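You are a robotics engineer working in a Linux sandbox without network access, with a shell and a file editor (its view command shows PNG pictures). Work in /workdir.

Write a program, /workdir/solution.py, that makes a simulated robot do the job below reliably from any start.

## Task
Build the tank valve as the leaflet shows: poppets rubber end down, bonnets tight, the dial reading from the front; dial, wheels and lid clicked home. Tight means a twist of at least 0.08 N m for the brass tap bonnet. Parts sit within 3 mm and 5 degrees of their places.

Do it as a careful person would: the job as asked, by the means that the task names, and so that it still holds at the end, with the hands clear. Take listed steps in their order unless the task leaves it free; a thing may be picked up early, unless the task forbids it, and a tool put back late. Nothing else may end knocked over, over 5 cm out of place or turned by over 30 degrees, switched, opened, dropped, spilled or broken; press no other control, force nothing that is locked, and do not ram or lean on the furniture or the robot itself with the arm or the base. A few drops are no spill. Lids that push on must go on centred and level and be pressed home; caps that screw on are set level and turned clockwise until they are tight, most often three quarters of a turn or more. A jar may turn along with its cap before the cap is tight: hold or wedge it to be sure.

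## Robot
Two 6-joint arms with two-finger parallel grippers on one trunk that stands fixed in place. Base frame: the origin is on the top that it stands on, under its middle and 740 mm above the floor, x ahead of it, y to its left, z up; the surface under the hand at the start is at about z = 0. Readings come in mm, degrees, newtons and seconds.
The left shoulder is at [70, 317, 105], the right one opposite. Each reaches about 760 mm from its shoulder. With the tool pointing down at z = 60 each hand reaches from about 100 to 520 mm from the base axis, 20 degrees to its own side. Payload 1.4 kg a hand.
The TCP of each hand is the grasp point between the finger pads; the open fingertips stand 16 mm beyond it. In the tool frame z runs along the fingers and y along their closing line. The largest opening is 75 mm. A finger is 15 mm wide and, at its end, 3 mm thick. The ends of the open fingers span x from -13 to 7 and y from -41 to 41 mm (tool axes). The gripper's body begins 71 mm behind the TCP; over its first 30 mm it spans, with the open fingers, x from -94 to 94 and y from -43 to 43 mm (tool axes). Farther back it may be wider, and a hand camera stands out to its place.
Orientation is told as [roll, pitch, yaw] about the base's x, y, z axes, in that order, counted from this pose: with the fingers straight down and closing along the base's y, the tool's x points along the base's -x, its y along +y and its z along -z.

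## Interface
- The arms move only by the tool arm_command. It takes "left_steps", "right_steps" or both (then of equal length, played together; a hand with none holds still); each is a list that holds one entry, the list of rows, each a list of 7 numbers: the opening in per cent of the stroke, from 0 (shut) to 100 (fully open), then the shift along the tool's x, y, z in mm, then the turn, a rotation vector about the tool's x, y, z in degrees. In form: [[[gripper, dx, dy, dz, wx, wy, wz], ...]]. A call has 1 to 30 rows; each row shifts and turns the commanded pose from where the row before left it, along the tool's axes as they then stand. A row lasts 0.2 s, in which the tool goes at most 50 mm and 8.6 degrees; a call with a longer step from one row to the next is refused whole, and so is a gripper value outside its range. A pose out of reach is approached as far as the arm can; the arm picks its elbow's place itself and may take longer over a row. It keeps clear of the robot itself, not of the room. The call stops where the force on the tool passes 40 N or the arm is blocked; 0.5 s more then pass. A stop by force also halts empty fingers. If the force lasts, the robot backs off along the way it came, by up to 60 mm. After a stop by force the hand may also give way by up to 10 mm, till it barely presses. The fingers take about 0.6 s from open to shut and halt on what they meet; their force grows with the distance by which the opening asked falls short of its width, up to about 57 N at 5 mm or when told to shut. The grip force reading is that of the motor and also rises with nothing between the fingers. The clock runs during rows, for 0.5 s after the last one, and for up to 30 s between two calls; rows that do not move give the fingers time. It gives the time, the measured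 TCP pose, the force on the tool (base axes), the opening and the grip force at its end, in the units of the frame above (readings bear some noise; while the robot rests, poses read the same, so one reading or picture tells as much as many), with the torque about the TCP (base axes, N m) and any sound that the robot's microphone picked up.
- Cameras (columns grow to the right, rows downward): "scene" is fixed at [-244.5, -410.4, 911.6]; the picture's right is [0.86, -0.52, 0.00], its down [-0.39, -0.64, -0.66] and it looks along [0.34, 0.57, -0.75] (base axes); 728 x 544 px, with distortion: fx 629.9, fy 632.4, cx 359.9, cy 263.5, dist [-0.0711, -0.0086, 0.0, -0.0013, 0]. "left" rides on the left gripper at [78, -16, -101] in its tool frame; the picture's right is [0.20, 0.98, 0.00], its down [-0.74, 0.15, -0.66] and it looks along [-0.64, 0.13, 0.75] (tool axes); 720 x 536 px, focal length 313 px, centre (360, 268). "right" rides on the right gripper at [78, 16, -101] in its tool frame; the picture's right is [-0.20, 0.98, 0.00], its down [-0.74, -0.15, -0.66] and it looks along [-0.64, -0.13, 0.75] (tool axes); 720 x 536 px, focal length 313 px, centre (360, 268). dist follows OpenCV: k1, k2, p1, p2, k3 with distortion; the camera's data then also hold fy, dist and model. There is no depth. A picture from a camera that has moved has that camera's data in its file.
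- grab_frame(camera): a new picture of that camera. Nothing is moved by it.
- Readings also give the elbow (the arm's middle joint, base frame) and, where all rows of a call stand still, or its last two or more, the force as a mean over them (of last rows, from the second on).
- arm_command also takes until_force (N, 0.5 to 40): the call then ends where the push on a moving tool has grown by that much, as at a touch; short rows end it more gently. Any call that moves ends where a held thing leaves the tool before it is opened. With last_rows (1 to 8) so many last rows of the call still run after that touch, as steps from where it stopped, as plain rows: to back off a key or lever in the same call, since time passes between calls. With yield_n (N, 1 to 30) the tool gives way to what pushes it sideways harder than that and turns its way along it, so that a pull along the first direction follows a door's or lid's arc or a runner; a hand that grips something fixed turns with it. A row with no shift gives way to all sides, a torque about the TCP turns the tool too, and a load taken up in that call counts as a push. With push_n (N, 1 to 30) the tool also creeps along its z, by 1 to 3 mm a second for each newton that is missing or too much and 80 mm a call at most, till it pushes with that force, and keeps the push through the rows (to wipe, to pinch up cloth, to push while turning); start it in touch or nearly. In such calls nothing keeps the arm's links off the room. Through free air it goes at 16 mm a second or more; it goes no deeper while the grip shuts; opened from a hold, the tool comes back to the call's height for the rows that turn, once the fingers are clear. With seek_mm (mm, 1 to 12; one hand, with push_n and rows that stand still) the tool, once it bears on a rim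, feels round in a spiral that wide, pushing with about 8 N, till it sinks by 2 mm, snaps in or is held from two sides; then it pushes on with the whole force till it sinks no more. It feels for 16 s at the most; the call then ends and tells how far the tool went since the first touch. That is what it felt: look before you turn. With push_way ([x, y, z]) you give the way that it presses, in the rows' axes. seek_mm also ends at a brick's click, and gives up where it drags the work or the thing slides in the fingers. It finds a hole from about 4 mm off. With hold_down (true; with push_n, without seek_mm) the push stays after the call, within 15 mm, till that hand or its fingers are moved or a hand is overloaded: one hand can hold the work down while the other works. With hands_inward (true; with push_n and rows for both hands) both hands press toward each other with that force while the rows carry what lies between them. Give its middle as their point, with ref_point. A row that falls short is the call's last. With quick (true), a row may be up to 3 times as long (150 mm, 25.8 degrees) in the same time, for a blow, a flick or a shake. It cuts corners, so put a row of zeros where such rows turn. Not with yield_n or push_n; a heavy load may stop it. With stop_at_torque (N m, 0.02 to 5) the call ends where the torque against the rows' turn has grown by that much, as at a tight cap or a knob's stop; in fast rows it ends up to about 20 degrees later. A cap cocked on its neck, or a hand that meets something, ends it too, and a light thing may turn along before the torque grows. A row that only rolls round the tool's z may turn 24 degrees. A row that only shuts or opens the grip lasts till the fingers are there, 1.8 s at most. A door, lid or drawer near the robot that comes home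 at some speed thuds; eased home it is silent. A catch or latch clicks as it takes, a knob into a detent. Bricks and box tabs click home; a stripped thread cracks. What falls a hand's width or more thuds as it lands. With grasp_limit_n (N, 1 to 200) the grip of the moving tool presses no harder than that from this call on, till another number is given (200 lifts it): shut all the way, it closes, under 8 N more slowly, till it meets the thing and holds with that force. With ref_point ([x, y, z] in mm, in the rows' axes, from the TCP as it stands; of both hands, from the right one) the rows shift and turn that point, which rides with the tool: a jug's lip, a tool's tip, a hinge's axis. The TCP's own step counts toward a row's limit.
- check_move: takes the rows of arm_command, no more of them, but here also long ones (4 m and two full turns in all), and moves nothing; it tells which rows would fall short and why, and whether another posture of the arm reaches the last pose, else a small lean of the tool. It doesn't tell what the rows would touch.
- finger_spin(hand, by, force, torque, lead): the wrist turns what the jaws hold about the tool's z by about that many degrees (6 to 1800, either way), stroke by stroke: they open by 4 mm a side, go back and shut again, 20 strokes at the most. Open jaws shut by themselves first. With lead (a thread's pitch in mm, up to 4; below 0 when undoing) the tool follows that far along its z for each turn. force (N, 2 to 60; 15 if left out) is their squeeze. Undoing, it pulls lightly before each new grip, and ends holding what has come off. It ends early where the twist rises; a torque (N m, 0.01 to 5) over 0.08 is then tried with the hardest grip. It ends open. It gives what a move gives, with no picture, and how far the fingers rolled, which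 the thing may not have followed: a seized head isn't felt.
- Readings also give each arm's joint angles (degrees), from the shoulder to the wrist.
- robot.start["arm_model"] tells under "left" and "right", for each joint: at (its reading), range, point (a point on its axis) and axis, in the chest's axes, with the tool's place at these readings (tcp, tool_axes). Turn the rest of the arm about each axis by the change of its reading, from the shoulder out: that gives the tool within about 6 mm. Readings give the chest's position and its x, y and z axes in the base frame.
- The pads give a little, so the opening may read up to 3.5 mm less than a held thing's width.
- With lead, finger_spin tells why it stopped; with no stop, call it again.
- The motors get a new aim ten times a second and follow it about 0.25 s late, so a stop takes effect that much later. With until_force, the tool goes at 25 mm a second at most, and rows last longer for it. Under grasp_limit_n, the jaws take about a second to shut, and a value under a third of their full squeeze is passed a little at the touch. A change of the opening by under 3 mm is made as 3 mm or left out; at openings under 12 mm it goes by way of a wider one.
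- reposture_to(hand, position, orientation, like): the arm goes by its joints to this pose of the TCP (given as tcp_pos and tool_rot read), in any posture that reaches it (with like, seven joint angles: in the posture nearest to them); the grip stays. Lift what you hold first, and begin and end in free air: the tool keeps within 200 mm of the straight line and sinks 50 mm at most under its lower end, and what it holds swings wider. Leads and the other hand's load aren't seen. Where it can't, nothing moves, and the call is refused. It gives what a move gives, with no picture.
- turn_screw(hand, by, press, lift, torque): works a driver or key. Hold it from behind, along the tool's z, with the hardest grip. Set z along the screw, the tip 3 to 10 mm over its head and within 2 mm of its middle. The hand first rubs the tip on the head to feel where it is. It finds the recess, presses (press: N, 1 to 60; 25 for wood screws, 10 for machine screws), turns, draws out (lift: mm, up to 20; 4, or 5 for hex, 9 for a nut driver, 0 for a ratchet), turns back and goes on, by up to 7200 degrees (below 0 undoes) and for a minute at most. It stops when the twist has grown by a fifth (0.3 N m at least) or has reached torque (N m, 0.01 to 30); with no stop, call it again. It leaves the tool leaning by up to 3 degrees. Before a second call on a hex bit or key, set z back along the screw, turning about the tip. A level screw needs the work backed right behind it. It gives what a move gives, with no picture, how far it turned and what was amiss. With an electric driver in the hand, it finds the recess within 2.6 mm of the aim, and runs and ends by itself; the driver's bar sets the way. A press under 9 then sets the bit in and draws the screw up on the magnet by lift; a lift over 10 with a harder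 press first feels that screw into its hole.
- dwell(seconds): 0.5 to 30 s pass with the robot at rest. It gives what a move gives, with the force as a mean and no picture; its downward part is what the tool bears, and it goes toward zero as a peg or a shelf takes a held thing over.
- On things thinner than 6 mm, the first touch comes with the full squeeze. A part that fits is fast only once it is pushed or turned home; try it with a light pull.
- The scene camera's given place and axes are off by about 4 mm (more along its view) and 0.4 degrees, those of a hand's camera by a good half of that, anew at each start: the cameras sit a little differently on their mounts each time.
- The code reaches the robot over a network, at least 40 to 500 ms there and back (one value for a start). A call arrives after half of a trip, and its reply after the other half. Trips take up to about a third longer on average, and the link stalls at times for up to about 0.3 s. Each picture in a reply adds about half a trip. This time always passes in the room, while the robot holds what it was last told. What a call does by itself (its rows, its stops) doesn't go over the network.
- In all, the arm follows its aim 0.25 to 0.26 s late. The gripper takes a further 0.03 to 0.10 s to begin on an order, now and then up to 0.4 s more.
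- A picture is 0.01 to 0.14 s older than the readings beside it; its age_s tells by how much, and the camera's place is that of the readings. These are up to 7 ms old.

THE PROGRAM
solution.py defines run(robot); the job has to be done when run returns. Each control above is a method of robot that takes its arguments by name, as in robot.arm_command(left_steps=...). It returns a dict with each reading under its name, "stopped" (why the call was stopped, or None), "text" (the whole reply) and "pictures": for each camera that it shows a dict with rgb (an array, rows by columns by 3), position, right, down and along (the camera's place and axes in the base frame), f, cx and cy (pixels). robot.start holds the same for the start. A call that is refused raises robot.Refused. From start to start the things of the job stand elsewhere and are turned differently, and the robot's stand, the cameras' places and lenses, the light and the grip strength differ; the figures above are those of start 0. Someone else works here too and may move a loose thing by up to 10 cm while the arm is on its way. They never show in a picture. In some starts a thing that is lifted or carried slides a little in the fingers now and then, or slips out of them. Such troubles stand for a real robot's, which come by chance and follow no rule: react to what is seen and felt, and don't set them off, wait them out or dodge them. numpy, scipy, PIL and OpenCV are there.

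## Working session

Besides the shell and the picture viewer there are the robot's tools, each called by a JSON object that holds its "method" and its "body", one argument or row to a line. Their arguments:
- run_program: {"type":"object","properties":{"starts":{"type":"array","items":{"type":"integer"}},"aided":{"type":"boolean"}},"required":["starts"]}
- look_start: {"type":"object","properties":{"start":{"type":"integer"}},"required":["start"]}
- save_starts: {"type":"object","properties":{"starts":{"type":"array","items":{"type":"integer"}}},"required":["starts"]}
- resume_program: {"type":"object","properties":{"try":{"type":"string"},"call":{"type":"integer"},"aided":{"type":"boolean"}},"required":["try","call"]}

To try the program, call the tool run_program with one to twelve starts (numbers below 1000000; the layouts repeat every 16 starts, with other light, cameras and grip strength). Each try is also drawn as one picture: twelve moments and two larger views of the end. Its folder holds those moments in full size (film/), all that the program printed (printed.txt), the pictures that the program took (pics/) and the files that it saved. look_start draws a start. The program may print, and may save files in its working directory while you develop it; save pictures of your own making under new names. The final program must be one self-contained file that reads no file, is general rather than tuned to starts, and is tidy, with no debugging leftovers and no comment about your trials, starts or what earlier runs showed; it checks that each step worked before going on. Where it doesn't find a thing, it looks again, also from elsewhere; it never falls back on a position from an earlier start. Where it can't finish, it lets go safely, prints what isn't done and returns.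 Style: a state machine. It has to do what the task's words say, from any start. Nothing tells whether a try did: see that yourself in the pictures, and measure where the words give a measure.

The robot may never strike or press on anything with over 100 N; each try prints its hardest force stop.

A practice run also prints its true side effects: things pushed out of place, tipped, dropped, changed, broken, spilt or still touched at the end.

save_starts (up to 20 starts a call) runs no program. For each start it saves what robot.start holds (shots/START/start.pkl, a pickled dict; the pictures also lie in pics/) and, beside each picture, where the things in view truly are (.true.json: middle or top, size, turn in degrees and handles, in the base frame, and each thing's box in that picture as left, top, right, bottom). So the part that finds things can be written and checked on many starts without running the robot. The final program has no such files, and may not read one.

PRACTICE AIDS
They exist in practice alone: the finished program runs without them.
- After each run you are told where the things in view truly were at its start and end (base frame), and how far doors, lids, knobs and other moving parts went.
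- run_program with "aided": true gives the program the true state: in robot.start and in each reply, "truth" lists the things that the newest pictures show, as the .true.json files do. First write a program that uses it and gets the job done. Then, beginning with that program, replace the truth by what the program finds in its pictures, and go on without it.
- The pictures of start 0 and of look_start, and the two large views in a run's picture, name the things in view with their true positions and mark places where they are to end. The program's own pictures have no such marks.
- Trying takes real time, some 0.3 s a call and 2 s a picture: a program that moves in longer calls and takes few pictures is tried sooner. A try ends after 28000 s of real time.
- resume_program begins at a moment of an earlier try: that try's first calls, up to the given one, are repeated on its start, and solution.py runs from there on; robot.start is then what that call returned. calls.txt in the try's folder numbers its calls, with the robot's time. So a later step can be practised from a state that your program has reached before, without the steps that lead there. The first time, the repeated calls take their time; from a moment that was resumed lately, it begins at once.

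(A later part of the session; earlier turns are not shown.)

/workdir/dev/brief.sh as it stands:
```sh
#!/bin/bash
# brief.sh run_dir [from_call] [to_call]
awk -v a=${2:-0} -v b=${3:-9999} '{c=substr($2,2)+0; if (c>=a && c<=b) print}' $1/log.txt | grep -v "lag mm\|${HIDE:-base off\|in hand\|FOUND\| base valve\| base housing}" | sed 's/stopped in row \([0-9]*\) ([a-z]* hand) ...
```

```bash
cd /workdir; grep -n "MOVE\|SET_DOWN\|RECOVER\|FOUND.*\(housing\|stub\)\|confirm \(housing\|hose\)" runs/023_start10/log.txt | cut -c1-200 | tail -48; echo; grep -n "MOVE\|SET_DOWN\|RECOVER\|FOUND.*\(housing\|stub\)\|confirm \(housing\|hose\)" runs/023_start26/log.txt | cut -c1-200
```

```text
1403: 674 c578 RECOVER
1407: 676 c580    FOUND in 580 housing [755.5  16.3  37.6] tilt 0 yaw 99 doubt 3.3
1411: 677 c580 MOVE housing left cost 251.1 from [755.5  16.3  37.6] tilt 68/68 w 3 bite 6 RELAY [180. -60.   0.] tilt 0>0
1415: 679 c582    confirm housing False at [755.5  16.3  37.6] tilt 0 yaw 99 doubt 3.3 scores [0.25, 0.21, 0.2, 0.0]
1420: 682 c584    FOUND in 584 housing [753.2  15.4  37.6] tilt 0 yaw 99 doubt 4.3
1424: 683 c584 MOVE housing left cost 263.0 from [753.2  15.4  37.6] tilt 68/68 w 3 bite 6 RELAY [180. -60.   0.] tilt 0>0
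1428: 685 c586    confirm housing False at [753.2  15.4  37.6] tilt 0 yaw 99 doubt 4.3 scores [0.09, 0.0]
1433: 688 c588    FOUND in 588 housing [753.7  12.9  37.6] tilt 0 yaw 98 doubt 3.9
1437: 689 c588 MOVE housing left cost 274.6 from [753.7  12.9  37.6] tilt 68/68 w 3 bite 6 RELAY [180. -60.   0.] tilt 0>0
1441: 691 c590    confirm housing True at [768.6  18.9  38.5] tilt 0 yaw 97 doubt 3.1 scores [0.29, 0.19, 0.15, 0.0]
1445: 691 c590 RECOVER
1455: 699 c595    FOUND in 595 housing [756.9  17.6  37.6] tilt 0 yaw 99 doubt 1.7
1459: 699 c595 MOVE housing left cost 286.1 from [756.9  17.6  37.6] tilt 68/68 w 3 bite 6 RELAY [180. -60.   0.] tilt 0>0
1465: 703 c598    confirm housing True at [795.3  36.6  40.4] tilt 1 yaw 18 doubt 3.3 scores [0.51, 0.4, 0.17, 0.0]
1469: 704 c598 RECOVER
1477: 709 c602    FOUND in 602 housing [755.5  15.6  37.6] tilt 0 yaw 99 doubt 1.7
1481: 709 c602 MOVE housing left cost 299.1 from [755.5  15.6  37.6] tilt 68/68 w 3 bite 6 RELAY [180. -60.   0.] tilt 0>0
1485: 712 c604    confirm housing True at [796.   15.5  38.8] tilt 1 yaw 175 doubt 3.0 scores [0.34, 0.28, 0.0, 0.0]
1489: 713 c604 RECOVER
1501: 722 c610    FOUND in 610 housing [753.7  12.1  37.6] tilt 0 yaw 98 doubt 2.2
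1505: 722 c610 MOVE housing left cost 309.9 from [753.7  12.1  37.6] tilt 68/68 w 3 bite 6 RELAY [180. -60.   0.] tilt 0>0
1509: 725 c612    confirm housing False at [753.7  12.1  37.6] tilt 0 yaw 98 doubt 2.2 scores [0.0, 0.0, 0.0, 0.0]
1514: 728 c614    FOUND in 614 housing [754.8  15.9  37.6] tilt 0 yaw 99 doubt 4.4
1518: 728 c614 MOVE housing left cost 323.0 from [754.8  15.9  37.6] tilt 68/68 w 3 bite 6 RELAY [180. -60.   0.] tilt 0>0
1522: 731 c616    confirm housing False at [754.8  15.9  37.6] tilt 0 yaw 99 doubt 4.4 scores [0.17, 0.16, 0.0, 0.0]
1533: 739 c621    FOUND in 621 housing [756.6  13.4  37.6] tilt 0 yaw 99 doubt 1.9
1537: 739 c621 MOVE housing left cost 334.2 from [756.6  13.4  37.6] tilt 68/68 w 3 bite 6 RELAY [180. -60.   0.] tilt 0>0
1543: 744 c624    confirm housing False at [756.6  13.4  37.6] tilt 0 yaw 99 doubt 1.9 scores [0.24, 0.17, 0.16, 0.0]
1548: 747 c626    FOUND in 626 housing [754.1  14.1  37.6] tilt 0 yaw 99 doubt 4.0
1552: 747 c626 MOVE housing left cost 346.8 from [754.1  14.1  37.6] tilt 68/68 w 3 bite 6 RELAY [180. -60.   0.] tilt 0>0
1556: 749 c628    confirm housing True at [801.7  21.1  40.7] tilt 0 yaw 143 doubt 3.2 scores [0.44, 0.27, 0.19, 0.0]
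1560: 750 c628 RECOVER
1564: 752 c630    FOUND in 630 housing [755.2  16.9  37.6] tilt 0 yaw 99 doubt 3.8
1568: 753 c630 MOVE housing left cost 358.5 from [755.2  16.9  37.6] tilt 68/68 w 3 bite 6 RELAY [180. -60.   0.] tilt 0>0
1572: 755 c632    confirm housing True at [764.8   9.   38.3] tilt 0 yaw 101 doubt 3.1 scores [0.35, 0.18, 0.0, 0.0]
1576: 755 c632 RECOVER
1582: 759 c635    FOUND in 635 housing [754.3  16.7  37.6] tilt 0 yaw 99 doubt 4.4
1586: 760 c635 MOVE housing left cost 370.5 from [754.3  16.7  37.6] tilt 68/68 w 3 bite 6 RELAY [180. -60.   0.] tilt 0>0
1592: 764 c638    confirm housing True at [798.4  16.   38.9] tilt 0 yaw 174 doubt 3.2 scores [0.41, 0.33, 0.29, 0.0]
1596: 764 c638 RECOVER
1600: 767 c640    FOUND in 640 housing [754.1  14.1  37.6] tilt 0 yaw 99 doubt 4.2
1604: 767 c640 MOVE housing left cost 382.6 from [754.1  14.1  37.6] tilt 68/68 w 3 bite 6 RELAY [180. -60.   0.] tilt 0>0
1608: 769 c642    confirm housing True at [803.4  21.7  39.6] tilt 0 yaw 163 doubt 3.2 scores [0.45, 0.42, 0.38, 0.0]
1612: 769 c642 RECOVER
1616: 772 c644    FOUND in 644 housing [757.3  15.9  37.6] tilt 0 yaw 99 doubt 3.9
1620: 773 c644 MOVE housing left cost 394.0 from [757.3  15.9  37.6] tilt 68/68 w 3 bite 6 RELAY [180. -60.   0.] tilt 0>0
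1624: 775 c646    confirm housing False at [757.3  15.9  37.6] tilt 0 yaw 99 doubt 3.9 scores [0.0, 0.0, 0.0, 0.0]
1629: 778 c648    FOUND in 648 housing [755.1  16.6  37.6] tilt 0 yaw 99 doubt 4.1

40:  55 c35     FOUND in 26 housing [756.8  13.3  37.6] tilt 0 yaw 98 doubt 4.0
44:  57 c35     FOUND in 17 hose stub [ 749.3 -116.3   18.9] tilt 0 yaw -120 doubt 2.8
45:  57 c35     FOUND in 17 hose stub [ 615.6 -124.7   18.9] tilt 0 yaw -142 doubt 1.9
82:  92 c42  MOVE left poppet right cost 6.6 from [ 372.7 -282.9   24.2] tilt 15/15 w 12 bite 4 final
143: 111 c63  MOVE right poppet right cost 9.0 from [ 408.1 -301.9   24.2] tilt 23/23 w 12 bite 4 final
157: 117 c69  RECOVER
165: 123 c71  MOVE right poppet right cost 9.0 from [ 408.5 -304.2   24.1] tilt 23/23 w 12 bite 4 final
226: 145 c92  MOVE left bonnet right cost 5.2 from [ 221.1 -120.4   16.2] tilt 15/15 w 22 bite 4.0 final
522: 301 c229 MOVE right bonnet left cost 68.6 from [ 122.  -168.4   10.9] tilt 15/15 w 25 bite 4 RELAY [224.  -51.9  10.9] tilt 90>90
541: 308 c237 RECOVER
544: 308 c237 MOVE right bonnet right cost 71.7 from [ 121.9 -171.2   13.5] tilt 22/23 w 25 bite 4 RELAY [ 300.  -193.8   10.9] tilt 90>90
565: 321 c246 SET_DOWN
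577: 326 c251 MOVE right bonnet right cost 33.4 from [ 299.6 -210.5   10.9] tilt 45/45 w 25 bite 4 final
891: 473 c397 MOVE rotor right cost 9.2 from [ 254.7 -359.7   10. ] tilt 15/15 w 20 bite 1 final
956: 494 c420 MOVE dial right cost 8.5 from [109.5 -91.3   7.5] tilt 23/23 w 36 bite 4 final
1033: 542 c449 MOVE red wheel right cost 4.5 from [319.7 -23.1   8. ] tilt 15/15 w 33 bite 4 final
1115: 576 c481 MOVE green wheel right cost 9.0 from [ 314.5 -100.4    8. ] tilt 30/30 w 33 bite 4 final
1195: 616 c514    confirm hose stub True at [ 617.2 -123.4   20.7] tilt 0 yaw -141 doubt 1.2 scores [0.69, 0.55, 0.52, 0.45]
1210: 624 c520 SET_DOWN
1222: 630 c525 MOVE housing left cost 119.7 from [756.8  13.3  37.6] tilt 68/68 w 3 bite 6 RELAY [180. -60.   0.] tilt 0>0
1228: 635 c528    confirm housing False at [756.8  13.3  37.6] tilt 0 yaw 98 doubt 4.0 scores [0.16, 0.15, 0.0, 0.0]
1235: 640 c531    FOUND in 531 housing [755.3  16.3  37.6] tilt 0 yaw 98 doubt 4.1
1239: 641 c531 MOVE housing left cost 131.6 from [755.3  16.3  37.6] tilt 68/68 w 3 bite 6 RELAY [180. -60.   0.] tilt 0>0
1245: 645 c534    confirm housing False at [755.3  16.3  37.6] tilt 0 yaw 98 doubt 4.1 scores [0.0, 0.0, 0.0, 0.0]
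1256: 654 c539    FOUND in 539 housing [755.4  16.6  37.6] tilt 0 yaw 99 doubt 1.6
1260: 655 c539 MOVE housing left cost 143.6 from [755.4  16.6  37.6] tilt 68/68 w 3 bite 6 RELAY [180. -60.   0.] tilt 0>0
1266: 660 c542    confirm housing True at [789.7  21.9  37.8] tilt 0 yaw -178 doubt 3.1 scores [0.38, 0.34, 0.0, 0.0]
1270: 661 c542 RECOVER
1280: 669 c547    FOUND in 547 housing [761.3  14.3  37.6] tilt 0 yaw 98 doubt 1.4
1284: 671 c547 MOVE housing left cost 155.7 from [761.3  14.3  37.6] tilt 68/68 w 3 bite 6 RELAY [180. -60.   0.] tilt 0>0
1290: 676 c550    confirm housing False at [761.3  14.3  37.6] tilt 0 yaw 98 doubt 1.4 scores [0.0, 0.0, 0.0, 0.0]
1295: 679 c552    FOUND in 552 housing [752.4  15.6  37.6] tilt 0 yaw 99 doubt 4.2
1299: 681 c552 MOVE housing left cost 166.7 from [752.4  15.6  37.6] tilt 68/68 w 3 bite 6 RELAY [180. -60.   0.] tilt 0>0
1303: 684 c554    confirm housing False at [752.4  15.6  37.6] tilt 0 yaw 99 doubt 4.2 scores [0.0, 0.0, 0.0, 0.0]
1312: 691 c558    confirm hose stub False at [ 749.3 -116.3   18.9] tilt 0 yaw -120 doubt 2.8 scores [0.11, 0.11, 0.1, 0.1]
1313: 695 c558    FOUND in 558 housing [755.3  14.9  37.6] tilt 0 yaw 99 doubt 1.6
1320: 702 c561    FOUND in 561 hose stub [ 750.6 -114.1   18.9] tilt 0 yaw -120 doubt 3.8
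1324: 704 c561 MOVE housing left cost 179.2 from [755.3  14.9  37.6] tilt 68/68 w 3 bite 6 RELAY [180. -60.   0.] tilt 0>0
1330: 709 c564    confirm housing False at [755.3  14.9  37.6] tilt 0 yaw 99 doubt 1.6 scores [0.0, 0.0, 0.0, 0.0]
1341: 717 c569    FOUND in 569 housing [755.1  16.2  37.6] tilt 0 yaw 99 doubt 1.8
1345: 718 c569 MOVE housing left cost 191.2 from [755.1  16.2  37.6] tilt 68/68 w 3 bite 6 RELAY [180. -60.   0.] tilt 0>0
1351: 724 c572    confirm housing True at [790.9  19.8  38.4] tilt 0 yaw -180 doubt 3.0 scores [0.29, 0.23, 0.19, 0.0]
1355: 725 c572 RECOVER
1359: 728 c574    FOUND in 574 housing [752.1  13.8  37.6] tilt 0 yaw 98 doubt 4.4
1363: 729 c574 MOVE housing left cost 202.4 from [752.1  13.8  37.6] tilt 68/68 w 3 bite 6 RELAY [180. -60.   0.] tilt 0>0
1367: 732 c576    confirm housing True at [758.3  12.4  36.5] tilt 1 yaw 102 doubt 2.9 scores [0.38, 0.0, 0.0, 0.0]
1387: 742 c585 SET_DOWN
1399: 748 c590 MOVE housing right cost 6.0 from [180.9 -62.6  37.6] tilt 23/23 w 3 bite 8 final
1405: 753 c593    confirm housing True at [178.  -57.3  38.5] tilt 0 yaw 180 doubt 1.2 scores [0.54, 0.53, 0.38, 0.3]
1461: 772 c612 MOVE left hose stub right cost 7.0 from [ 241.1 -209.6   18.9] tilt 15/15 w 31.5 bite 5 final
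1465: 776 c614    confirm hose stub True at [ 240.9 -209.8   19.1] tilt 0 yaw 179 doubt 1.0 scores [0.75, 0.75, 0.74, 0.47]
1518: 794 c631 MOVE right hose stub right cost 155.1 from [ 750.6 -114.1   18.9] tilt 49/49 w 26 bite 4.0 RELAY [ 240. -210.    0.] tilt 0>0
1522: 799 c633    confirm hose stub True at [ 754.6 -115.    21.8] tilt 0 yaw -121 doubt 2.2 scores [0.68, 0.63, 0.57, 0.56]
1527: 800 c634 RECOVER
1534: 801 c636 MOVE right hose stub right cost 152.1 from [ 754.6 -115.    21.8] tilt 53/53 w 26 bite 4.0 RELAY [ 240. -210.    0.] tilt 0>0
1538: 804 c638    confirm hose stub True at [ 751.3 -116.4   18.4] tilt 0 yaw -122 doubt 2.5 scores [0.67, 0.63, 0.59, 0.59]
1554: 815 c645 SET_DOWN
1566: 820 c650 RECOVER
1571: 827 c652 SET_DOWN
1583: 834 c657 MOVE right hose stub right cost 62.5 from [ 239.8 -209.1   15.8] tilt 52/38 w 26 bite 5 RELAY [ 210. -150.    0.] tilt 90>0
1588: 840 c660    confirm hose stub True at [ 240.7 -209.    15.5] tilt 90 yaw 73 doubt 1.9 scores [0.75, 0.75, 0.67, 0.57]
1604: 850 c667 SET_DOWN
1616: 855 c672 MOVE right hose stub right cost 26.5 from [ 208.2 -149.2   18.9] tilt 38/38 w 40 bite 2 final
1620: 859 c674    confirm hose stub True at [ 208.2 -149.3   18.8] tilt 0 yaw -30 doubt 1.5 scores [0.88, 0.88, 0.88, 0.88]
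1712: 904 c705 MOVE lid right cost 8.0 from [222.7 137.1  13.4] tilt 23/23 w 37 bite 5 final
```

View /workdir/runs/023_start26/film.png

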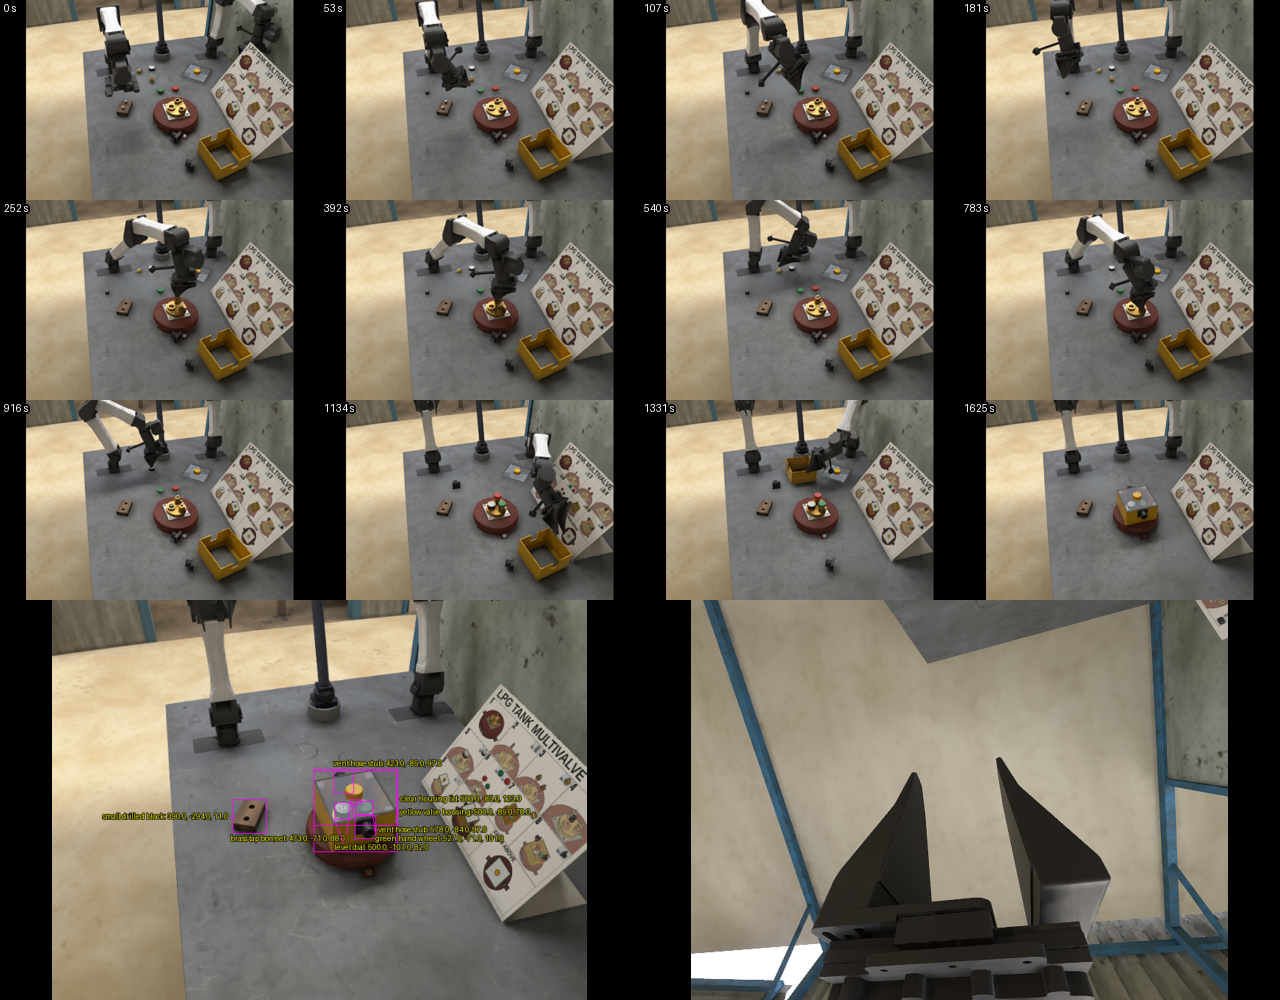

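```bash
cd /workdir; cat src/h_spot.py
```

```text
# --------------------------------------------------------------------------------------
# Telling loose things by their paint and their outline.
# --------------------------------------------------------------------------------------

# The least and the most of three tones: brightness, red over green, and green over blue,
# as logarithms, and less those of the bench.
PAINTS = {
    "bench": ((-0.35, -0.04, -0.05), (0.25, 0.06, 0.08)),
    "black": ((-9, -0.08, -0.1), (-0.35, 0.08, 0.08)),
    "white": ((0.3, -0.15, -0.1), (9, 0.12, 0.15)),
    "steel": ((-9, -0.05, -0.05), (9, 0.09, 0.11)),
    "mirror": ((-9, -0.05, -0.05), (9, 0.3, 0.4)),
    "brown": ((-9, 0.15, 0.12), (0.2, 0.32, 0.33)),
    "brass": ((-9, 0.11, 0.28), (9, 0.35, 0.8)),
    "gleam": ((-0.3, -0.05, 0.16), (9, 0.35, 0.8)),
    "yellow": ((-9, 0.12, 0.8), (9, 0.42, 9)),
    "red": ((-9, 0.55, -0.1), (9, 9, 0.3)),
    "green": ((-9, -9, 0), (9, -0.3, 0.6))}
COARSEST = 2.1                          # mm a pixel; beyond this a picture tells nothing
SURE, LIKELY, GONE = 0.53, 0.36, 0.27   # scores: a thing is there; worth another look; not there
MOST_DOUBT = 4.5
CELL = 4
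CELLS = np.stack(np.meshgrid(np.arange(-20, 880, CELL), np.arange(-900, 901, CELL), [0.0]), -1)[:, :, 0]


@dataclass(eq=False)
class Lead:
    """What may be a missing thing."""
    thing: Thing
    score: float
    view: View
    points: int = 0     # on its outline

    @property
    def rank(self):
        """Of two readings of one blot, the better is that which explains more edges."""
        return self.score * self.points ** 0.3


def painted(tones, paint):
    """How well tones agree with a paint, from 0 to 1."""
    low, high = np.array(PAINTS[paint], np.float32)
    share = np.clip(1 - (np.maximum(low - tones, tones - high) / (0.25, 0.08, 0.14)).max(axis=-1), 0, 1)
    return share * np.clip(np.abs(tones[..., 0]) / 0.2, 0, 1) if paint == "steel" else share


def shrunk(mask, cells):
    return cv2.erode(mask.astype(np.uint8), np.ones((2 * cells + 1,) * 2))


def doubt_from(eye, points):
    """How far off the place of a thing on the bench may be when it is seen from the eye."""
    return np.sum((points - eye) ** 2, axis=-1) / np.maximum(eye[2] - points[..., 2], 20) / 200


class Spotter:
    def __init__(self, bench, eyes):
        self.bench, self.eyes = bench, eyes
        self.upset = {BONNET}       # kinds that are looked for in every way that they can lie
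        self.fallen = set()         # and those that may also lie on other things, or lean on them
        self.leads = []
        self.misgrips = []          # places where the fingers closed on nothing

    def open_sight(self, view, points):
        """Which points are near enough, and are hidden by no known thing."""
        to_camera = inverse(view.camera)
        view.screens = [(thing.kind.shape, to_camera @ thing.pose, 3.0) for thing in self.bench.things]
        local = carry(to_camera, points)
        shown = self.bench.within(points) & (np.linalg.norm(local, axis=-1) < COARSEST * view.focal[0])
        shown[shown] = view.shows(local[shown])
        return shown

    def tones(self, view):
        if view.tones is None:
            red, green, blue = np.moveaxis(np.log(view.image + 10), 2, 0)
            tones, size = np.dstack([(red + green + blue) / 3, red - green, green - blue]), red.shape[::-1]
            pixels = np.stack(np.meshgrid(np.arange(4, size[0], 8), np.arange(4, size[1], 8)), axis=-1)
            coarse = cv2.resize(tones, pixels.shape[1::-1], interpolation=cv2.INTER_AREA)
            bare = self.open_sight(view, view.on_level(pixels, 0).reshape(coarse.shape))
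            usual = np.array([4.7, 0.02, 0.07])
            bare &= np.abs(coarse - usual)[..., 1:].max(axis=2) < 0.13
            if bare.sum() > 50:
                usual = np.median(coarse[bare], axis=0)
            levels = (np.where(bare, coarse[..., 0], usual[0]) * 45).astype(np.uint8)
            tones[..., 0] -= cv2.resize(cv2.GaussianBlur(cv2.medianBlur(levels, 21) / 45, (0, 0), 2), size)
            tones[..., 1:] -= usual[1:]
            view.tones = tones
        return view.tones

    def patches(self, view, kind):
        """Spots where the picture has a blot of a kind's paint, or a knot of edges on a plain ground."""
        def blots(cue, points, weights, count):
            radius = (19 if kind is LID else max(8, min(kind.shape.size[:2]) / 2)) / CELL
            scores = weights * np.subtract(*(cv2.GaussianBlur(cue, (0, 0), spread * radius + 0.5) for spread in (0.6, 2.0)))
            return [points[spot] for spot in peaks(scores, count, round(2.5 * radius) + 3) if scores[spot] > 0.12]

        cells = CELLS + UP * self.bench.floor(CELLS)[..., None] * (kind in self.fallen)
        shown, edges = self.open_sight(view, cells + UP * 12), edge_maps(view, 2).max(axis=0)
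        points = cells + UP * min(0.65 * kind.shape.size[2], 12 if kind is POPPET else np.inf)
        paint = painted(view.sample(view.project(points), self.tones(view)), "mirror" if kind is POPPET else kind.paint)
        if kind is POPPET:
            spots = blots(view.sample(view.project(points), edges), points, cv2.blur(paint, (3, 3)) * shrunk(shown, 1), 6)
        else:
            spots = blots(paint * shown, points, shown, 5 if kind in self.fallen else 3)
        tank = shrunk(shown & (np.abs(cells[..., 2] - TANK_TOP) < 4), 2)
        return spots + blots(view.sample(view.project(cells + UP * 3), edges) * tank, cells + UP * 3, tank, 3)

    def likeness(self, thing, view):
        """How much of a thing is in sight, and how well the picture has its paints and bare bench round it."""
        shape, placed = thing.kind.shape, inverse(view.camera) @ thing.pose
        tones, eye = self.tones(view), inverse(placed)[:3, 3]
        if carry(placed, shape.corners)[:, 2].min() < 20:
            return 0.0, 0.0
        self.eyes.screen(view, thing)
        corners = view.pixels(carry(placed, shape.middle + (shape.corners - shape.middle) * 1.5))
        pixels = np.stack(np.meshgrid(*np.linspace(corners.min(0), corners.max(0), 50).T), -1).reshape(-1, 2)
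        behind = eye + unit(view.rays(pixels)) @ thing.pose[:3, :3] * (norm(eye - shape.middle) + shape.radius)
        solids = [solid for solid in shape.solids if solid.paint != "clear"]
        shares = np.array([solid.crossing(behind, eye, 0.0) for solid in solids])
        paints = np.array([solid.paint or thing.kind.paint for solid in solids])[shares.argmax(axis=0)]
        shares = shares.max(axis=0)
        shown = view.shows(carry(placed, behind + (eye - behind) * shares[:, None]))
        inside, around = shown & (shares > 0), shown & shape.hides(behind, eye, 6.0) & ~shape.hides(behind, eye, 2.0)
        eye, ground, taken = view.camera[:3, 3], view.on_level(pixels, 0), np.zeros(len(pixels), bool)
        for other in self.bench.things:
            if other is not thing and other.kind is not STAND:
                local = inverse(other.pose)
                covered = other.kind.shape.hides(carry(local, ground), carry(local, eye), 3.0)
                if self.bench.carries(other, thing):
                    around &= ~covered
                else:
                    taken |= covered
        if not inside.any():
            return 0.0, 0.0
        tones = view.sample(pixels[None], tones)[0]
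        groups = [painted(tones[inside & (paints == paint)], paint) for paint in sorted(set(paints[inside]))]
        within = math.exp(np.average([math.log(0.03 + 0.97 * group.mean()) for group in groups],
                                     weights=[math.sqrt(len(group)) for group in groups]))
        bare = (painted(tones[around], "bench").sum() + 4) / (around.sum() + 5)
        return inside.sum() / np.sum(shares > 0), math.sqrt(within * bare) * (1 - 0.5 * taken[inside].mean())

    def score(self, thing, view, fit):
        in_sight, likeness = self.likeness(thing, view)
        return fit.quality * likeness * min(1, in_sight / 0.5) * fit.points / (fit.points + 10)

    def blackness(self, view, placed):
        """How surely the poppet's rubber end is where a pose has it; below zero if that end is seen to be bare."""
        toward = unit(carry(inverse(placed), view.camera[:3, 3]))
        end_on = toward[2] < -0.3
        end = ring(2.5, 0.5) if end_on else ring(5.9, 1.2)[ring(1, 0) @ toward > 0.5]
        end = end[view.shows(carry(inverse(view.camera) @ placed, end))]
        if len(end) < 4:
            return 0.0
        slid = carry(placed, end + np.linspace(-1.5, 1.5, 1 if end_on else 5)[:, None, None] * UP * (not end_on))
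        black = -0.75 - np.median(view.sample(view.project(slid), self.tones(view))[..., 0], axis=1).min()
        return black if end_on else max(black, 0.0)

    def marked(self, thing, view, seen):
        """A seen pose, turned as the marks on the thing tell: the dial's scale, and the poppet's black end."""
        self.eyes.screen(view, thing)
        if thing.kind is POPPET:
            other = seen @ POPPET.end_over_end
            return other if self.blackness(view, other) > self.blackness(view, seen) + 0.1 + 0.2 * seen[2, 2] else seen
        return faced(thing.kind, view, seen)

    def identify(self, kind, view, spot, reach, floor):
        """The thing of a kind near a spot that suits the picture best."""
        eye, shape, best = view.camera[:3, 3], kind.shape, Lead(None, 0.0, view)
        shifts = level_shifts(reach, max(2 * norm(spot - eye) / view.focal[0], reach / 16))
        trials = [([rest], 0.93 if rank and kind not in self.fallen else 1.0) for rank, rest in enumerate(kind.rests[:None if kind in self.upset else 1])]
        if kind in self.fallen and shape.radius < 40 and self.bench.gap(spot) < shape.radius and doubt_from(eye, spot) < 2.5:
            trials.append(([lying(shape, rot_y(tilt) @ rot_z(spin)) for tilt in np.arange(22.5, 180, 22.5)
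                            for spin in np.arange(0, kind.period or 30, 30)], 0.85))
        for rests, odds in trials:
            leaning, poses = len(rests) > 1, []
            for rest in rests if odds > best.score + 0.3 * leaning else ():
                middle = carry(rest, shape.middle)
                place = eye + (spot - eye) * (floor + middle[2] - eye[2]) / (spot[2] - eye[2])
                period = kind.period if abs(rest[2, 2]) > 0.99 else 360
                turns = np.arange(0, period, 22.5 if leaning else min(15, 400 / shape.radius, period / 4)) if period else [0]
                poses += [flat(*place, yaw) @ pose(-middle) @ rest for yaw in turns]
            self.eyes.screen(view, Thing(kind, pose(spot - shape.middle)))
            for promise, start in search_shape(view, shape, poses, shifts, keep=8 if leaning else 3):
                if (promise + 0.25) * odds > max(best.score, 0.55):
                    thing = Thing(kind, start, doubt=doubt_from(eye, spot))
                    fit = self.eyes.fit_resting(thing, [view], start, leaning)
                    thing.pose = self.marked(thing, view, fit.pose)
                    if self.bench.gap(thing.middle) > 1:
                        lead = Lead(thing, odds * self.score(thing, view, fit), view, fit.points)
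                        best = lead if lead.rank > best.rank else best
        return best

    def candidates(self, view, kind):
        """The things of a kind that the picture may show."""
        spots = [(spot, 11 + 0.45 * kind.shape.radius) for spot in self.patches(view, kind)]
        spots += [(lead.thing.middle, 6 + 2 * lead.thing.doubt) for lead in self.leads
                  if lead.thing.kind is kind and self.open_sight(view, lead.thing.middle[None])[0]]
        found = [self.identify(kind, view, spot, reach, self.bench.floor(spot) * (kind in self.fallen)) for spot, reach in spots]
        for block in self.bench.find(BLOCK) if kind is POPPET else ():
            for x in POPPET_HOLES:
                spot = carry(block.pose, UP * POPPET_HOLE_FLOOR + kind.shape.middle + (x, 0, 0))
                found.append(self.identify(kind, view, spot, 5, POPPET_HOLE_FLOOR))
                found[-1].score *= 1.3      # little of it shows there, but it is a likely place
        return sorted((lead for lead in found if lead.score > LIKELY
                       and sum(norm(place - lead.thing.middle) < 12 for place in self.misgrips) < 2),
                      key=lambda lead: -lead.score)

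    def agreed(self, first, second):
        """The thing that two leads stand for if they show the same from two sides, or else None."""
        eyes = np.array([lead.view.camera[:3, 3] for lead in (first, second)])
        middles = np.array([lead.thing.middle for lead in (first, second)])
        rays, doubt = unit(middles - eyes), min(first.thing.doubt, second.thing.doubt)
        depths = np.linalg.lstsq(rays.T * (1, -1), middles[1] - middles[0], rcond=None)[0]
        ends = middles + rays * depths[:, None]
        if (first.thing.kind is not second.thing.kind or angle_between(*rays) < 20 or doubt > MOST_DOUBT
                or np.abs(depths).max() > 25 or norm(ends[0] - ends[1]) > 2 + first.thing.doubt + second.thing.doubt):
            return None
        options = []
        for lead in (first, second):
            thing = Thing(lead.thing.kind, shifted(lead.thing.pose, ends.mean(axis=0) - lead.thing.middle), doubt=doubt)
            thing.pose = self.eyes.fit_resting(thing, [first.view, second.view], thing.pose, True).pose
            for each in (thing, lead.thing):
                scores = [self.rescore(each, view).score for view in (first.view, second.view)]
                options.append((min(sum(scores), 3 * min(scores)) - 0.06 * (at_rest(each.kind, each.pose) is None), each))
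        score, thing = max(options, key=lambda option: option[0])
        return thing if score > 2 * LIKELY + 0.15 else None

    def rescore(self, thing, view):
        """Fit a thing to a picture from its present pose."""
        fit = self.eyes.fit_resting(thing, [view], thing.pose, at_rest(thing.kind, thing.pose) is None)
        seen = Thing(thing.kind, self.marked(thing, view, fit.pose), doubt=doubt_from(view.camera[:3, 3], thing.middle))
        return Lead(seen, self.score(seen, view, fit), view, fit.points)

    def discover(self, view):
        """Add the missing things that the picture shows well, or that it bears out. Returns new leads."""
        new = []
        for kind in self.bench.missing():
            for lead in self.candidates(view, kind):
                thing = lead.thing
                if kind not in self.bench.missing() or self.bench.gap(thing.middle) < 1:
                    continue
                plain = carry(thing.pose, kind.shape.corners)[:, 2].min() < 13 and at_rest(kind, thing.pose) is not None
                if not (plain and lead.score > SURE and thing.doubt < MOST_DOUBT):
                    thing = next(filter(None, (self.agreed(old, lead) for old in self.leads)), None)
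                if thing:
                    thing.pose = first_of(at_rest(kind, thing.pose), thing.pose)
                    self.bench.things.append(thing)
                    self.bench.ground.append(thing.pose[:2, 3])
                elif all(norm(other.thing.middle - lead.thing.middle) > 8 for other in new):
                    new.append(lead)
        self.leads = [lead for lead in self.leads + new
                      if lead.thing.kind in self.bench.missing() and self.bench.gap(lead.thing.middle) > 1][-16:]
        view.maps.clear()
        return new

    def confirm(self, thing, view):
        """Look for a thing round where it was last seen. Take its pose, or strike it off if it is gone."""
        self.bench.things.remove(thing)
        kind, floor = thing.kind, carry(thing.pose, thing.kind.shape.corners)[:, 2].min()
        same = self.rescore(thing, view)
        other = self.identify(kind, view, thing.middle, 8 + 3 * thing.doubt + 0.3 * kind.shape.radius, floor * (floor > 5))
        best = same if same.rank > 0.93 * other.rank else other
        if best.score < GONE:
            return False
        thing.pose, thing.doubt = self.marked(thing, view, nearest_turn(kind, best.thing.pose, thing.pose)), best.thing.doubt
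        self.bench.things.append(thing)
        return True

    def review(self, view, skip=None):
        """Bring up to date the loose things that the picture shows well. Returns those that are gone."""
        gone = []
        for thing in [thing for thing in self.bench.things if not thing.seated and thing is not skip]:
            doubt = doubt_from(view.camera[:3, 3], thing.middle)
            in_sight, likeness = self.likeness(thing, view) if doubt < 3 else (0, 0)
            if in_sight > 0.85 and (doubt < 0.6 * thing.doubt or likeness < 0.5):
                if self.confirm(thing, view):
                    thing.pose = first_of(at_rest(thing.kind, thing.pose), thing.pose)
                else:
                    gone.append(thing)
        return gone
```

```bash
cd /workdir; cat dev/show.py; NOBASE=1 R=150 SZ=480 python3 dev/show.py runs/023_start26 528 534 542 576 633 638
```

```text
"""show.py run_dir [calls or a-b ...] : overlay the logged fits on the pictures"""
from lib import *
d=sys.argv[1]; F=pickle.load(open(d+'/fits.pkl','rb'))['fits']
want=set(); size=int(os.environ.get('SZ',370)); R=os.environ.get('R')
for a in sys.argv[2:]:
    a=a.split('-'); want|=set(range(int(a[0]),int(a[-1])+1))
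K={k.name:k for k in list(KINDS.values())+[VALVE]}; ims=[];labs=[]
for c,f in picfiles(d).items():
    if c not in want: continue
    v=View(loadpic(f)); fs=[x for x in F if x["call"]==c and x["kind"]]
    if fs: v.hand=[(gripper_shape(round(fs[0]['width'])),inverse(fs[0]['mount']),1.5)]
    items=[(K[x['kind']].shape,inverse(x['camera'])@x['pose'],(0,255,255) if x['tag']=='base' else (255,255,0)) for x in fs if not(os.environ.get('NOBASE') and x['tag']=='base')]
    main=[x for x in fs if x['tag']!='base']
    if main:
        p=carry(inverse(main[0]['camera'])@main[0]['pose'],K[main[0]['kind']].shape.middle); u=v.pixels(p); r=(float(R) if R else K[main[0]['kind']].shape.radius*1.1+22)*313/norm(p)
    else: u=np.array([360,200.]); r=float(R)*2 if R else 130
    crop=np.r_[np.clip(u-r,0,(700,516)),np.clip(u+r,20,(720,536))].astype(int)
    if os.environ.get('RAW'): items=[]
    ims.append(overlay(v,items,crop,size=size,gamma=.7)[::-1,::-1]); labs.append(f'{c} '+' '.join(f"{x['tag']} {x['q']:.2f}" for x in fs))
montage(ims,min(len(ims),1500//size),'v/a.png',labs)
```

View /workdir/v/a.png

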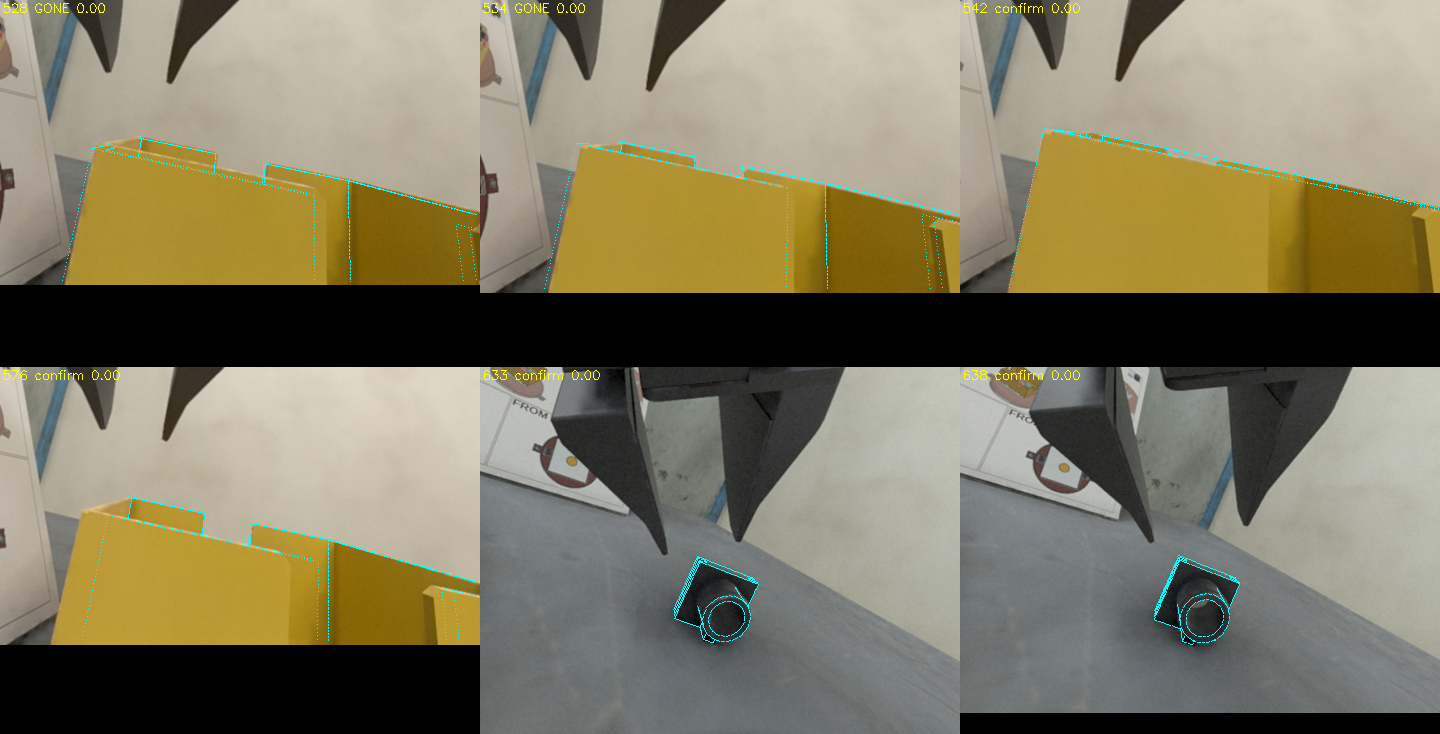

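```bash
cd /workdir; W=230 dev/brief.sh runs/023_start26 229 238; W=230 HIDE=xxx dev/brief.sh runs/023_start26 576 590;  W=230 HIDE=xxx dev/brief.sh runs/023_start26 638 657
```

```text
c229 check bonnet q0.70 257 at [472.3 -70.1 89.7] tilt 0.9 yaw 149.3
c229 off [ 1.5 0.7 1.5 0.8 -0.3 0. ] likeness fast True
c229 SURVEY
c229 PLAN
c229 MOVE right bonnet left cost 68.6 from [ 122. -168.4 10.9] tilt 15/15 w 25 bite 4 RELAY [224. -51.9 10.9] tilt 90>90
c229 APPROACH
c230 arm r 14 t517 tcp [287.1, -299.7, 430.7] F [0.8, 0.7, -0.3] w 34.1
c231 arm l 21 t522 tcp [115.2, -165.4, 70.9] F [0.6, -2.1, 0.8] w 47.5
c232 confirm bonnet True at [ 121.9 -171.2 13.5] tilt 90 yaw 41 doubt 1.1 scores [0.63, 0.57, 0.33, 0.3]
c232 GRASP
c233 arm l 2 t524 tcp [115.2, -168.8, 51.2] F [-0.3, -2.0, 1.5] w 47.5
c234 arm l 5 u12 t526 tcp [115.3, -169.1, 38.2] F [-0.1, -0.5, 0.2] w 47.5 left hand out of reach, approached as far as the arm can: row 4 (row 4: the arm would meet the robot's body; short by 4.0 mm and 0.0 degrees)
c235 arm l 1 t527 tcp [115.3, -169.0, 38.1] F [0.5, -0.5, 0.1] w 47.5 left hand out of reach, approached as far as the arm can: row 1 (row 1: the arm would meet the robot's body; short by 11.0 mm and 0.0 degrees)
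c236 arm l 1 t528 tcp [115.3, -169.0, 38.1] F [0.1, 0.0, -0.5] w 47.5 left hand out of reach, approached as far as the arm can: row 1 (row 1: the arm would meet the robot's body; short by 11.0 mm and 0.0 degrees)
c237 arm l 1 t529 tcp [115.3, -169.0, 38.1] F [0.3, -0.4, -0.2] w 47.5 left hand out of reach, approached as far as the arm can: row 1 (row 1: the arm would meet the robot's body; short by 12.0 mm and 0.0 degrees)
c237 PRINT Setback: the fingers did not get down to the bonnet
c237 RECOVER
c237 SURVEY
c237 PLAN
c237 MOVE right bonnet right cost 71.7 from [ 121.9 -171.2 13.5] tilt 22/23 w 25 bite 4 RELAY [ 300. -193.8 10.9] tilt 90>90
c237 APPROACH
c238 arm l 22 t535 tcp [281.7, 298.2, 431.0] F [0.7, 0.1, 2.4] w 47.5
c576 confirm housing True at [758.3 12.4 36.5] tilt 1 yaw 102 doubt 2.9 scores [0.38, 0.0, 0.0, 0.0]
c576 GRASP
c577 arm l 2 t1307 tcp [722.7, 74.7, 101.4] F [-1.8, 1.0, -0.5] w 25.4
c578 arm l 6 u12 t1309 tcp [720.0, 76.2, 72.7] F [-1.9, 0.5, -0.3] w 25.4
c579 arm l 1 t1310 tcp [720.4, 74.0, 70.4] F [1.5, -0.5, 1.0] w 25.4
c580 arm l 1 t1311 tcp [721.2, 74.8, 75.3] F [4.6, -1.5, -0.5] w 25.4
c581 arm l 3 {'grasp_limit_n': 57.0} t1313 tcp [720.9, 74.6, 75.1] F [-1.2, 0.7, -0.4] w 2.5
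c582 arm l 4 t1314 tcp [720.0, 74.5, 103.8] F [-2.3, 1.0, -1.3] w 2.5
c583 load housing q0.84 299 at [756.9 13.1 65.4] tilt 2.0 yaw 101.7
c583 in hand [-0.5 -0.4 0.4 -0.2 0.1 0.2] slide [-2. -0.4 0.4 0.1 -0. 0.1]
c583 CARRY
c584 arm l 30 t1323 tcp [241.9, -35.5, 113.8] F [-0.3, 1.1, -1.8] w 2.5
c585 dwe r 0 {'seconds': 1.5} t1325 tcp [284.1, -299.1, 429.8] F [0.7, -0.6, -0.8] w 15.0
c585 SET_DOWN
c586 load housing q0.84 299 at [181.8 -60.5 72.4] tilt 1.5 yaw 0.2
c586 in hand [-0.6 -0.5 0.6 -0.3 0.1 0.4] slide [-0.2 -0.1 0.1 -0.1 -0. 0.1]
c587 arm l 6 u12 t1328 tcp [241.6, -34.9, 89.7] F [0.0, -0.6, -0.2] w 2.5
c588 arm l 9 u5 t1331 tcp [241.4, -36.4, 76.8] F [-1.6, 1.3, 0.2] w 2.5 STOP9
c589 arm l 3 t1333 tcp [240.1, -36.5, 76.1] F [0.3, 0.1, -0.1] w 12.5
c590 arm l 6 t1335 tcp [240.9, -36.6, 121.0] F [0.3, -0.3, -0.9] w 12.5
c590 SURVEY
c590 PLAN
c590 MOVE housing right cost 6.0 from [180.9 -62.6 37.6] tilt 23/23 w 3 bite 8 final
c590 APPROACH
c638 confirm hose stub True at [ 751.3 -116.4 18.4] tilt 0 yaw -122 doubt 2.5 scores [0.67, 0.63, 0.59, 0.59]
c638 GRASP
c639 arm r 2 t1433 tcp [725.9, -116.3, 62.0] F [-3.0, -0.8, 0.2] w 48.2
c640 arm r 6 u12 t1435 tcp [735.6, -123.9, 39.5] F [-4.5, -0.9, 0.9] w 48.2
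c641 arm r 3 {'grasp_limit_n': 57.0} t1437 tcp [736.8, -123.7, 39.7] F [0.1, 0.7, 0.4] w 24.1
c642 arm r 5 t1439 tcp [715.4, -112.1, 73.4] F [3.6, 0.5, -0.5] w 24.1
c643 load hose stub q0.75 275 at [ 730.3 -104.2 53.3] tilt 0.5 yaw -122.8
c643 in hand [ 0.4 0.9 -0.2 1.1 -0.4 0.9] slide [-1. 0.6 -0.7 1.4 -0.5 0.9]
c643 CARRY
c644 arm r 20 t1445 tcp [507.7, -92.1, 306.9] F [2.3, 0.4, 1.6] w 24.1
c645 arm r 20 t1450 tcp [214.1, -171.8, 65.4] F [-0.3, 0.9, -0.8] w 24.1
c645 SET_DOWN
c646 load hose stub q0.76 279 at [ 239.8 -183.4 56.1] tilt 0.2 yaw 179.5
c646 in hand [ 0.4 1.1 -0.1 1.5 -0.5 0.9] slide [ 0. 0.2 0.1 0.4 -0.1 0. ]
c647 arm r 8 u12 t1453 tcp [214.0, -192.1, 43.8] F [-0.1, -0.1, 0.8] w 24.1 right hand out of reach, approached as far as the arm can: row 7 (row 7: the arm would meet the robot's body; short by 3.0 mm and 0.0 degrees)
c648 arm r 1 t1454 tcp [213.9, -192.2, 43.8] F [0.1, 0.2, -0.8] w 24.1 right hand out of reach, approached as far as the arm can: row 1 (row 1: the arm would meet the robot's body; short by 11.0 mm and 0.0 degrees)
c649 arm r 11 u5 t1457 tcp [213.9, -192.2, 43.8] F [0.2, -0.4, -0.4] w 24.1
c650 arm r 11 u9 t1460 tcp [213.9, -192.3, 43.8] F [-0.5, 1.0, 0.0] w 24.1
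c650 PRINT Setback: the hose stub does not get down to the bench there
c650 RECOVER
c650 CARRY
c651 arm r 21 t1466 tcp [172.6, -227.6, 108.9] F [0.4, -0.3, -0.9] w 24.1
c652 arm r 20 t1470 tcp [232.8, -222.7, 78.0] F [0.1, 0.0, 0.6] w 24.1
c652 SET_DOWN
c653 load hose stub q0.74 287 at [ 238.2 -209.8 61.4] tilt 90.4 yaw 165.3
c653 in hand [ 0.7 0.6 -0.3 0.7 -0.5 0.2] slide [ 0.4 -0.2 -0.1 -0.4 -0.1 -0.7]
c654 arm r 8 u12 t1474 tcp [235.1, -223.1, 42.5] F [0.2, 1.2, 0.6] w 24.1
c655 arm r 8 u5 t1476 tcp [234.8, -222.5, 31.6] F [-0.2, 0.6, 0.1] w 24.1 STOP8
c656 arm r 3 t1478 tcp [235.6, -223.5, 31.5] F [-0.4, 0.5, 0.3] w 35.0
c657 arm r 6 t1480 tcp [235.7, -223.1, 75.3] F [0.0, -1.0, -0.7] w 35.0
c657 SURVEY
c657 PLAN
c657 MOVE right hose stub right cost 62.5 from [ 239.8 -209.1 15.8] tilt 52/38 w 26 bite 5 RELAY [ 210. -150. 0.] tilt 90>0
c657 APPROACH
```

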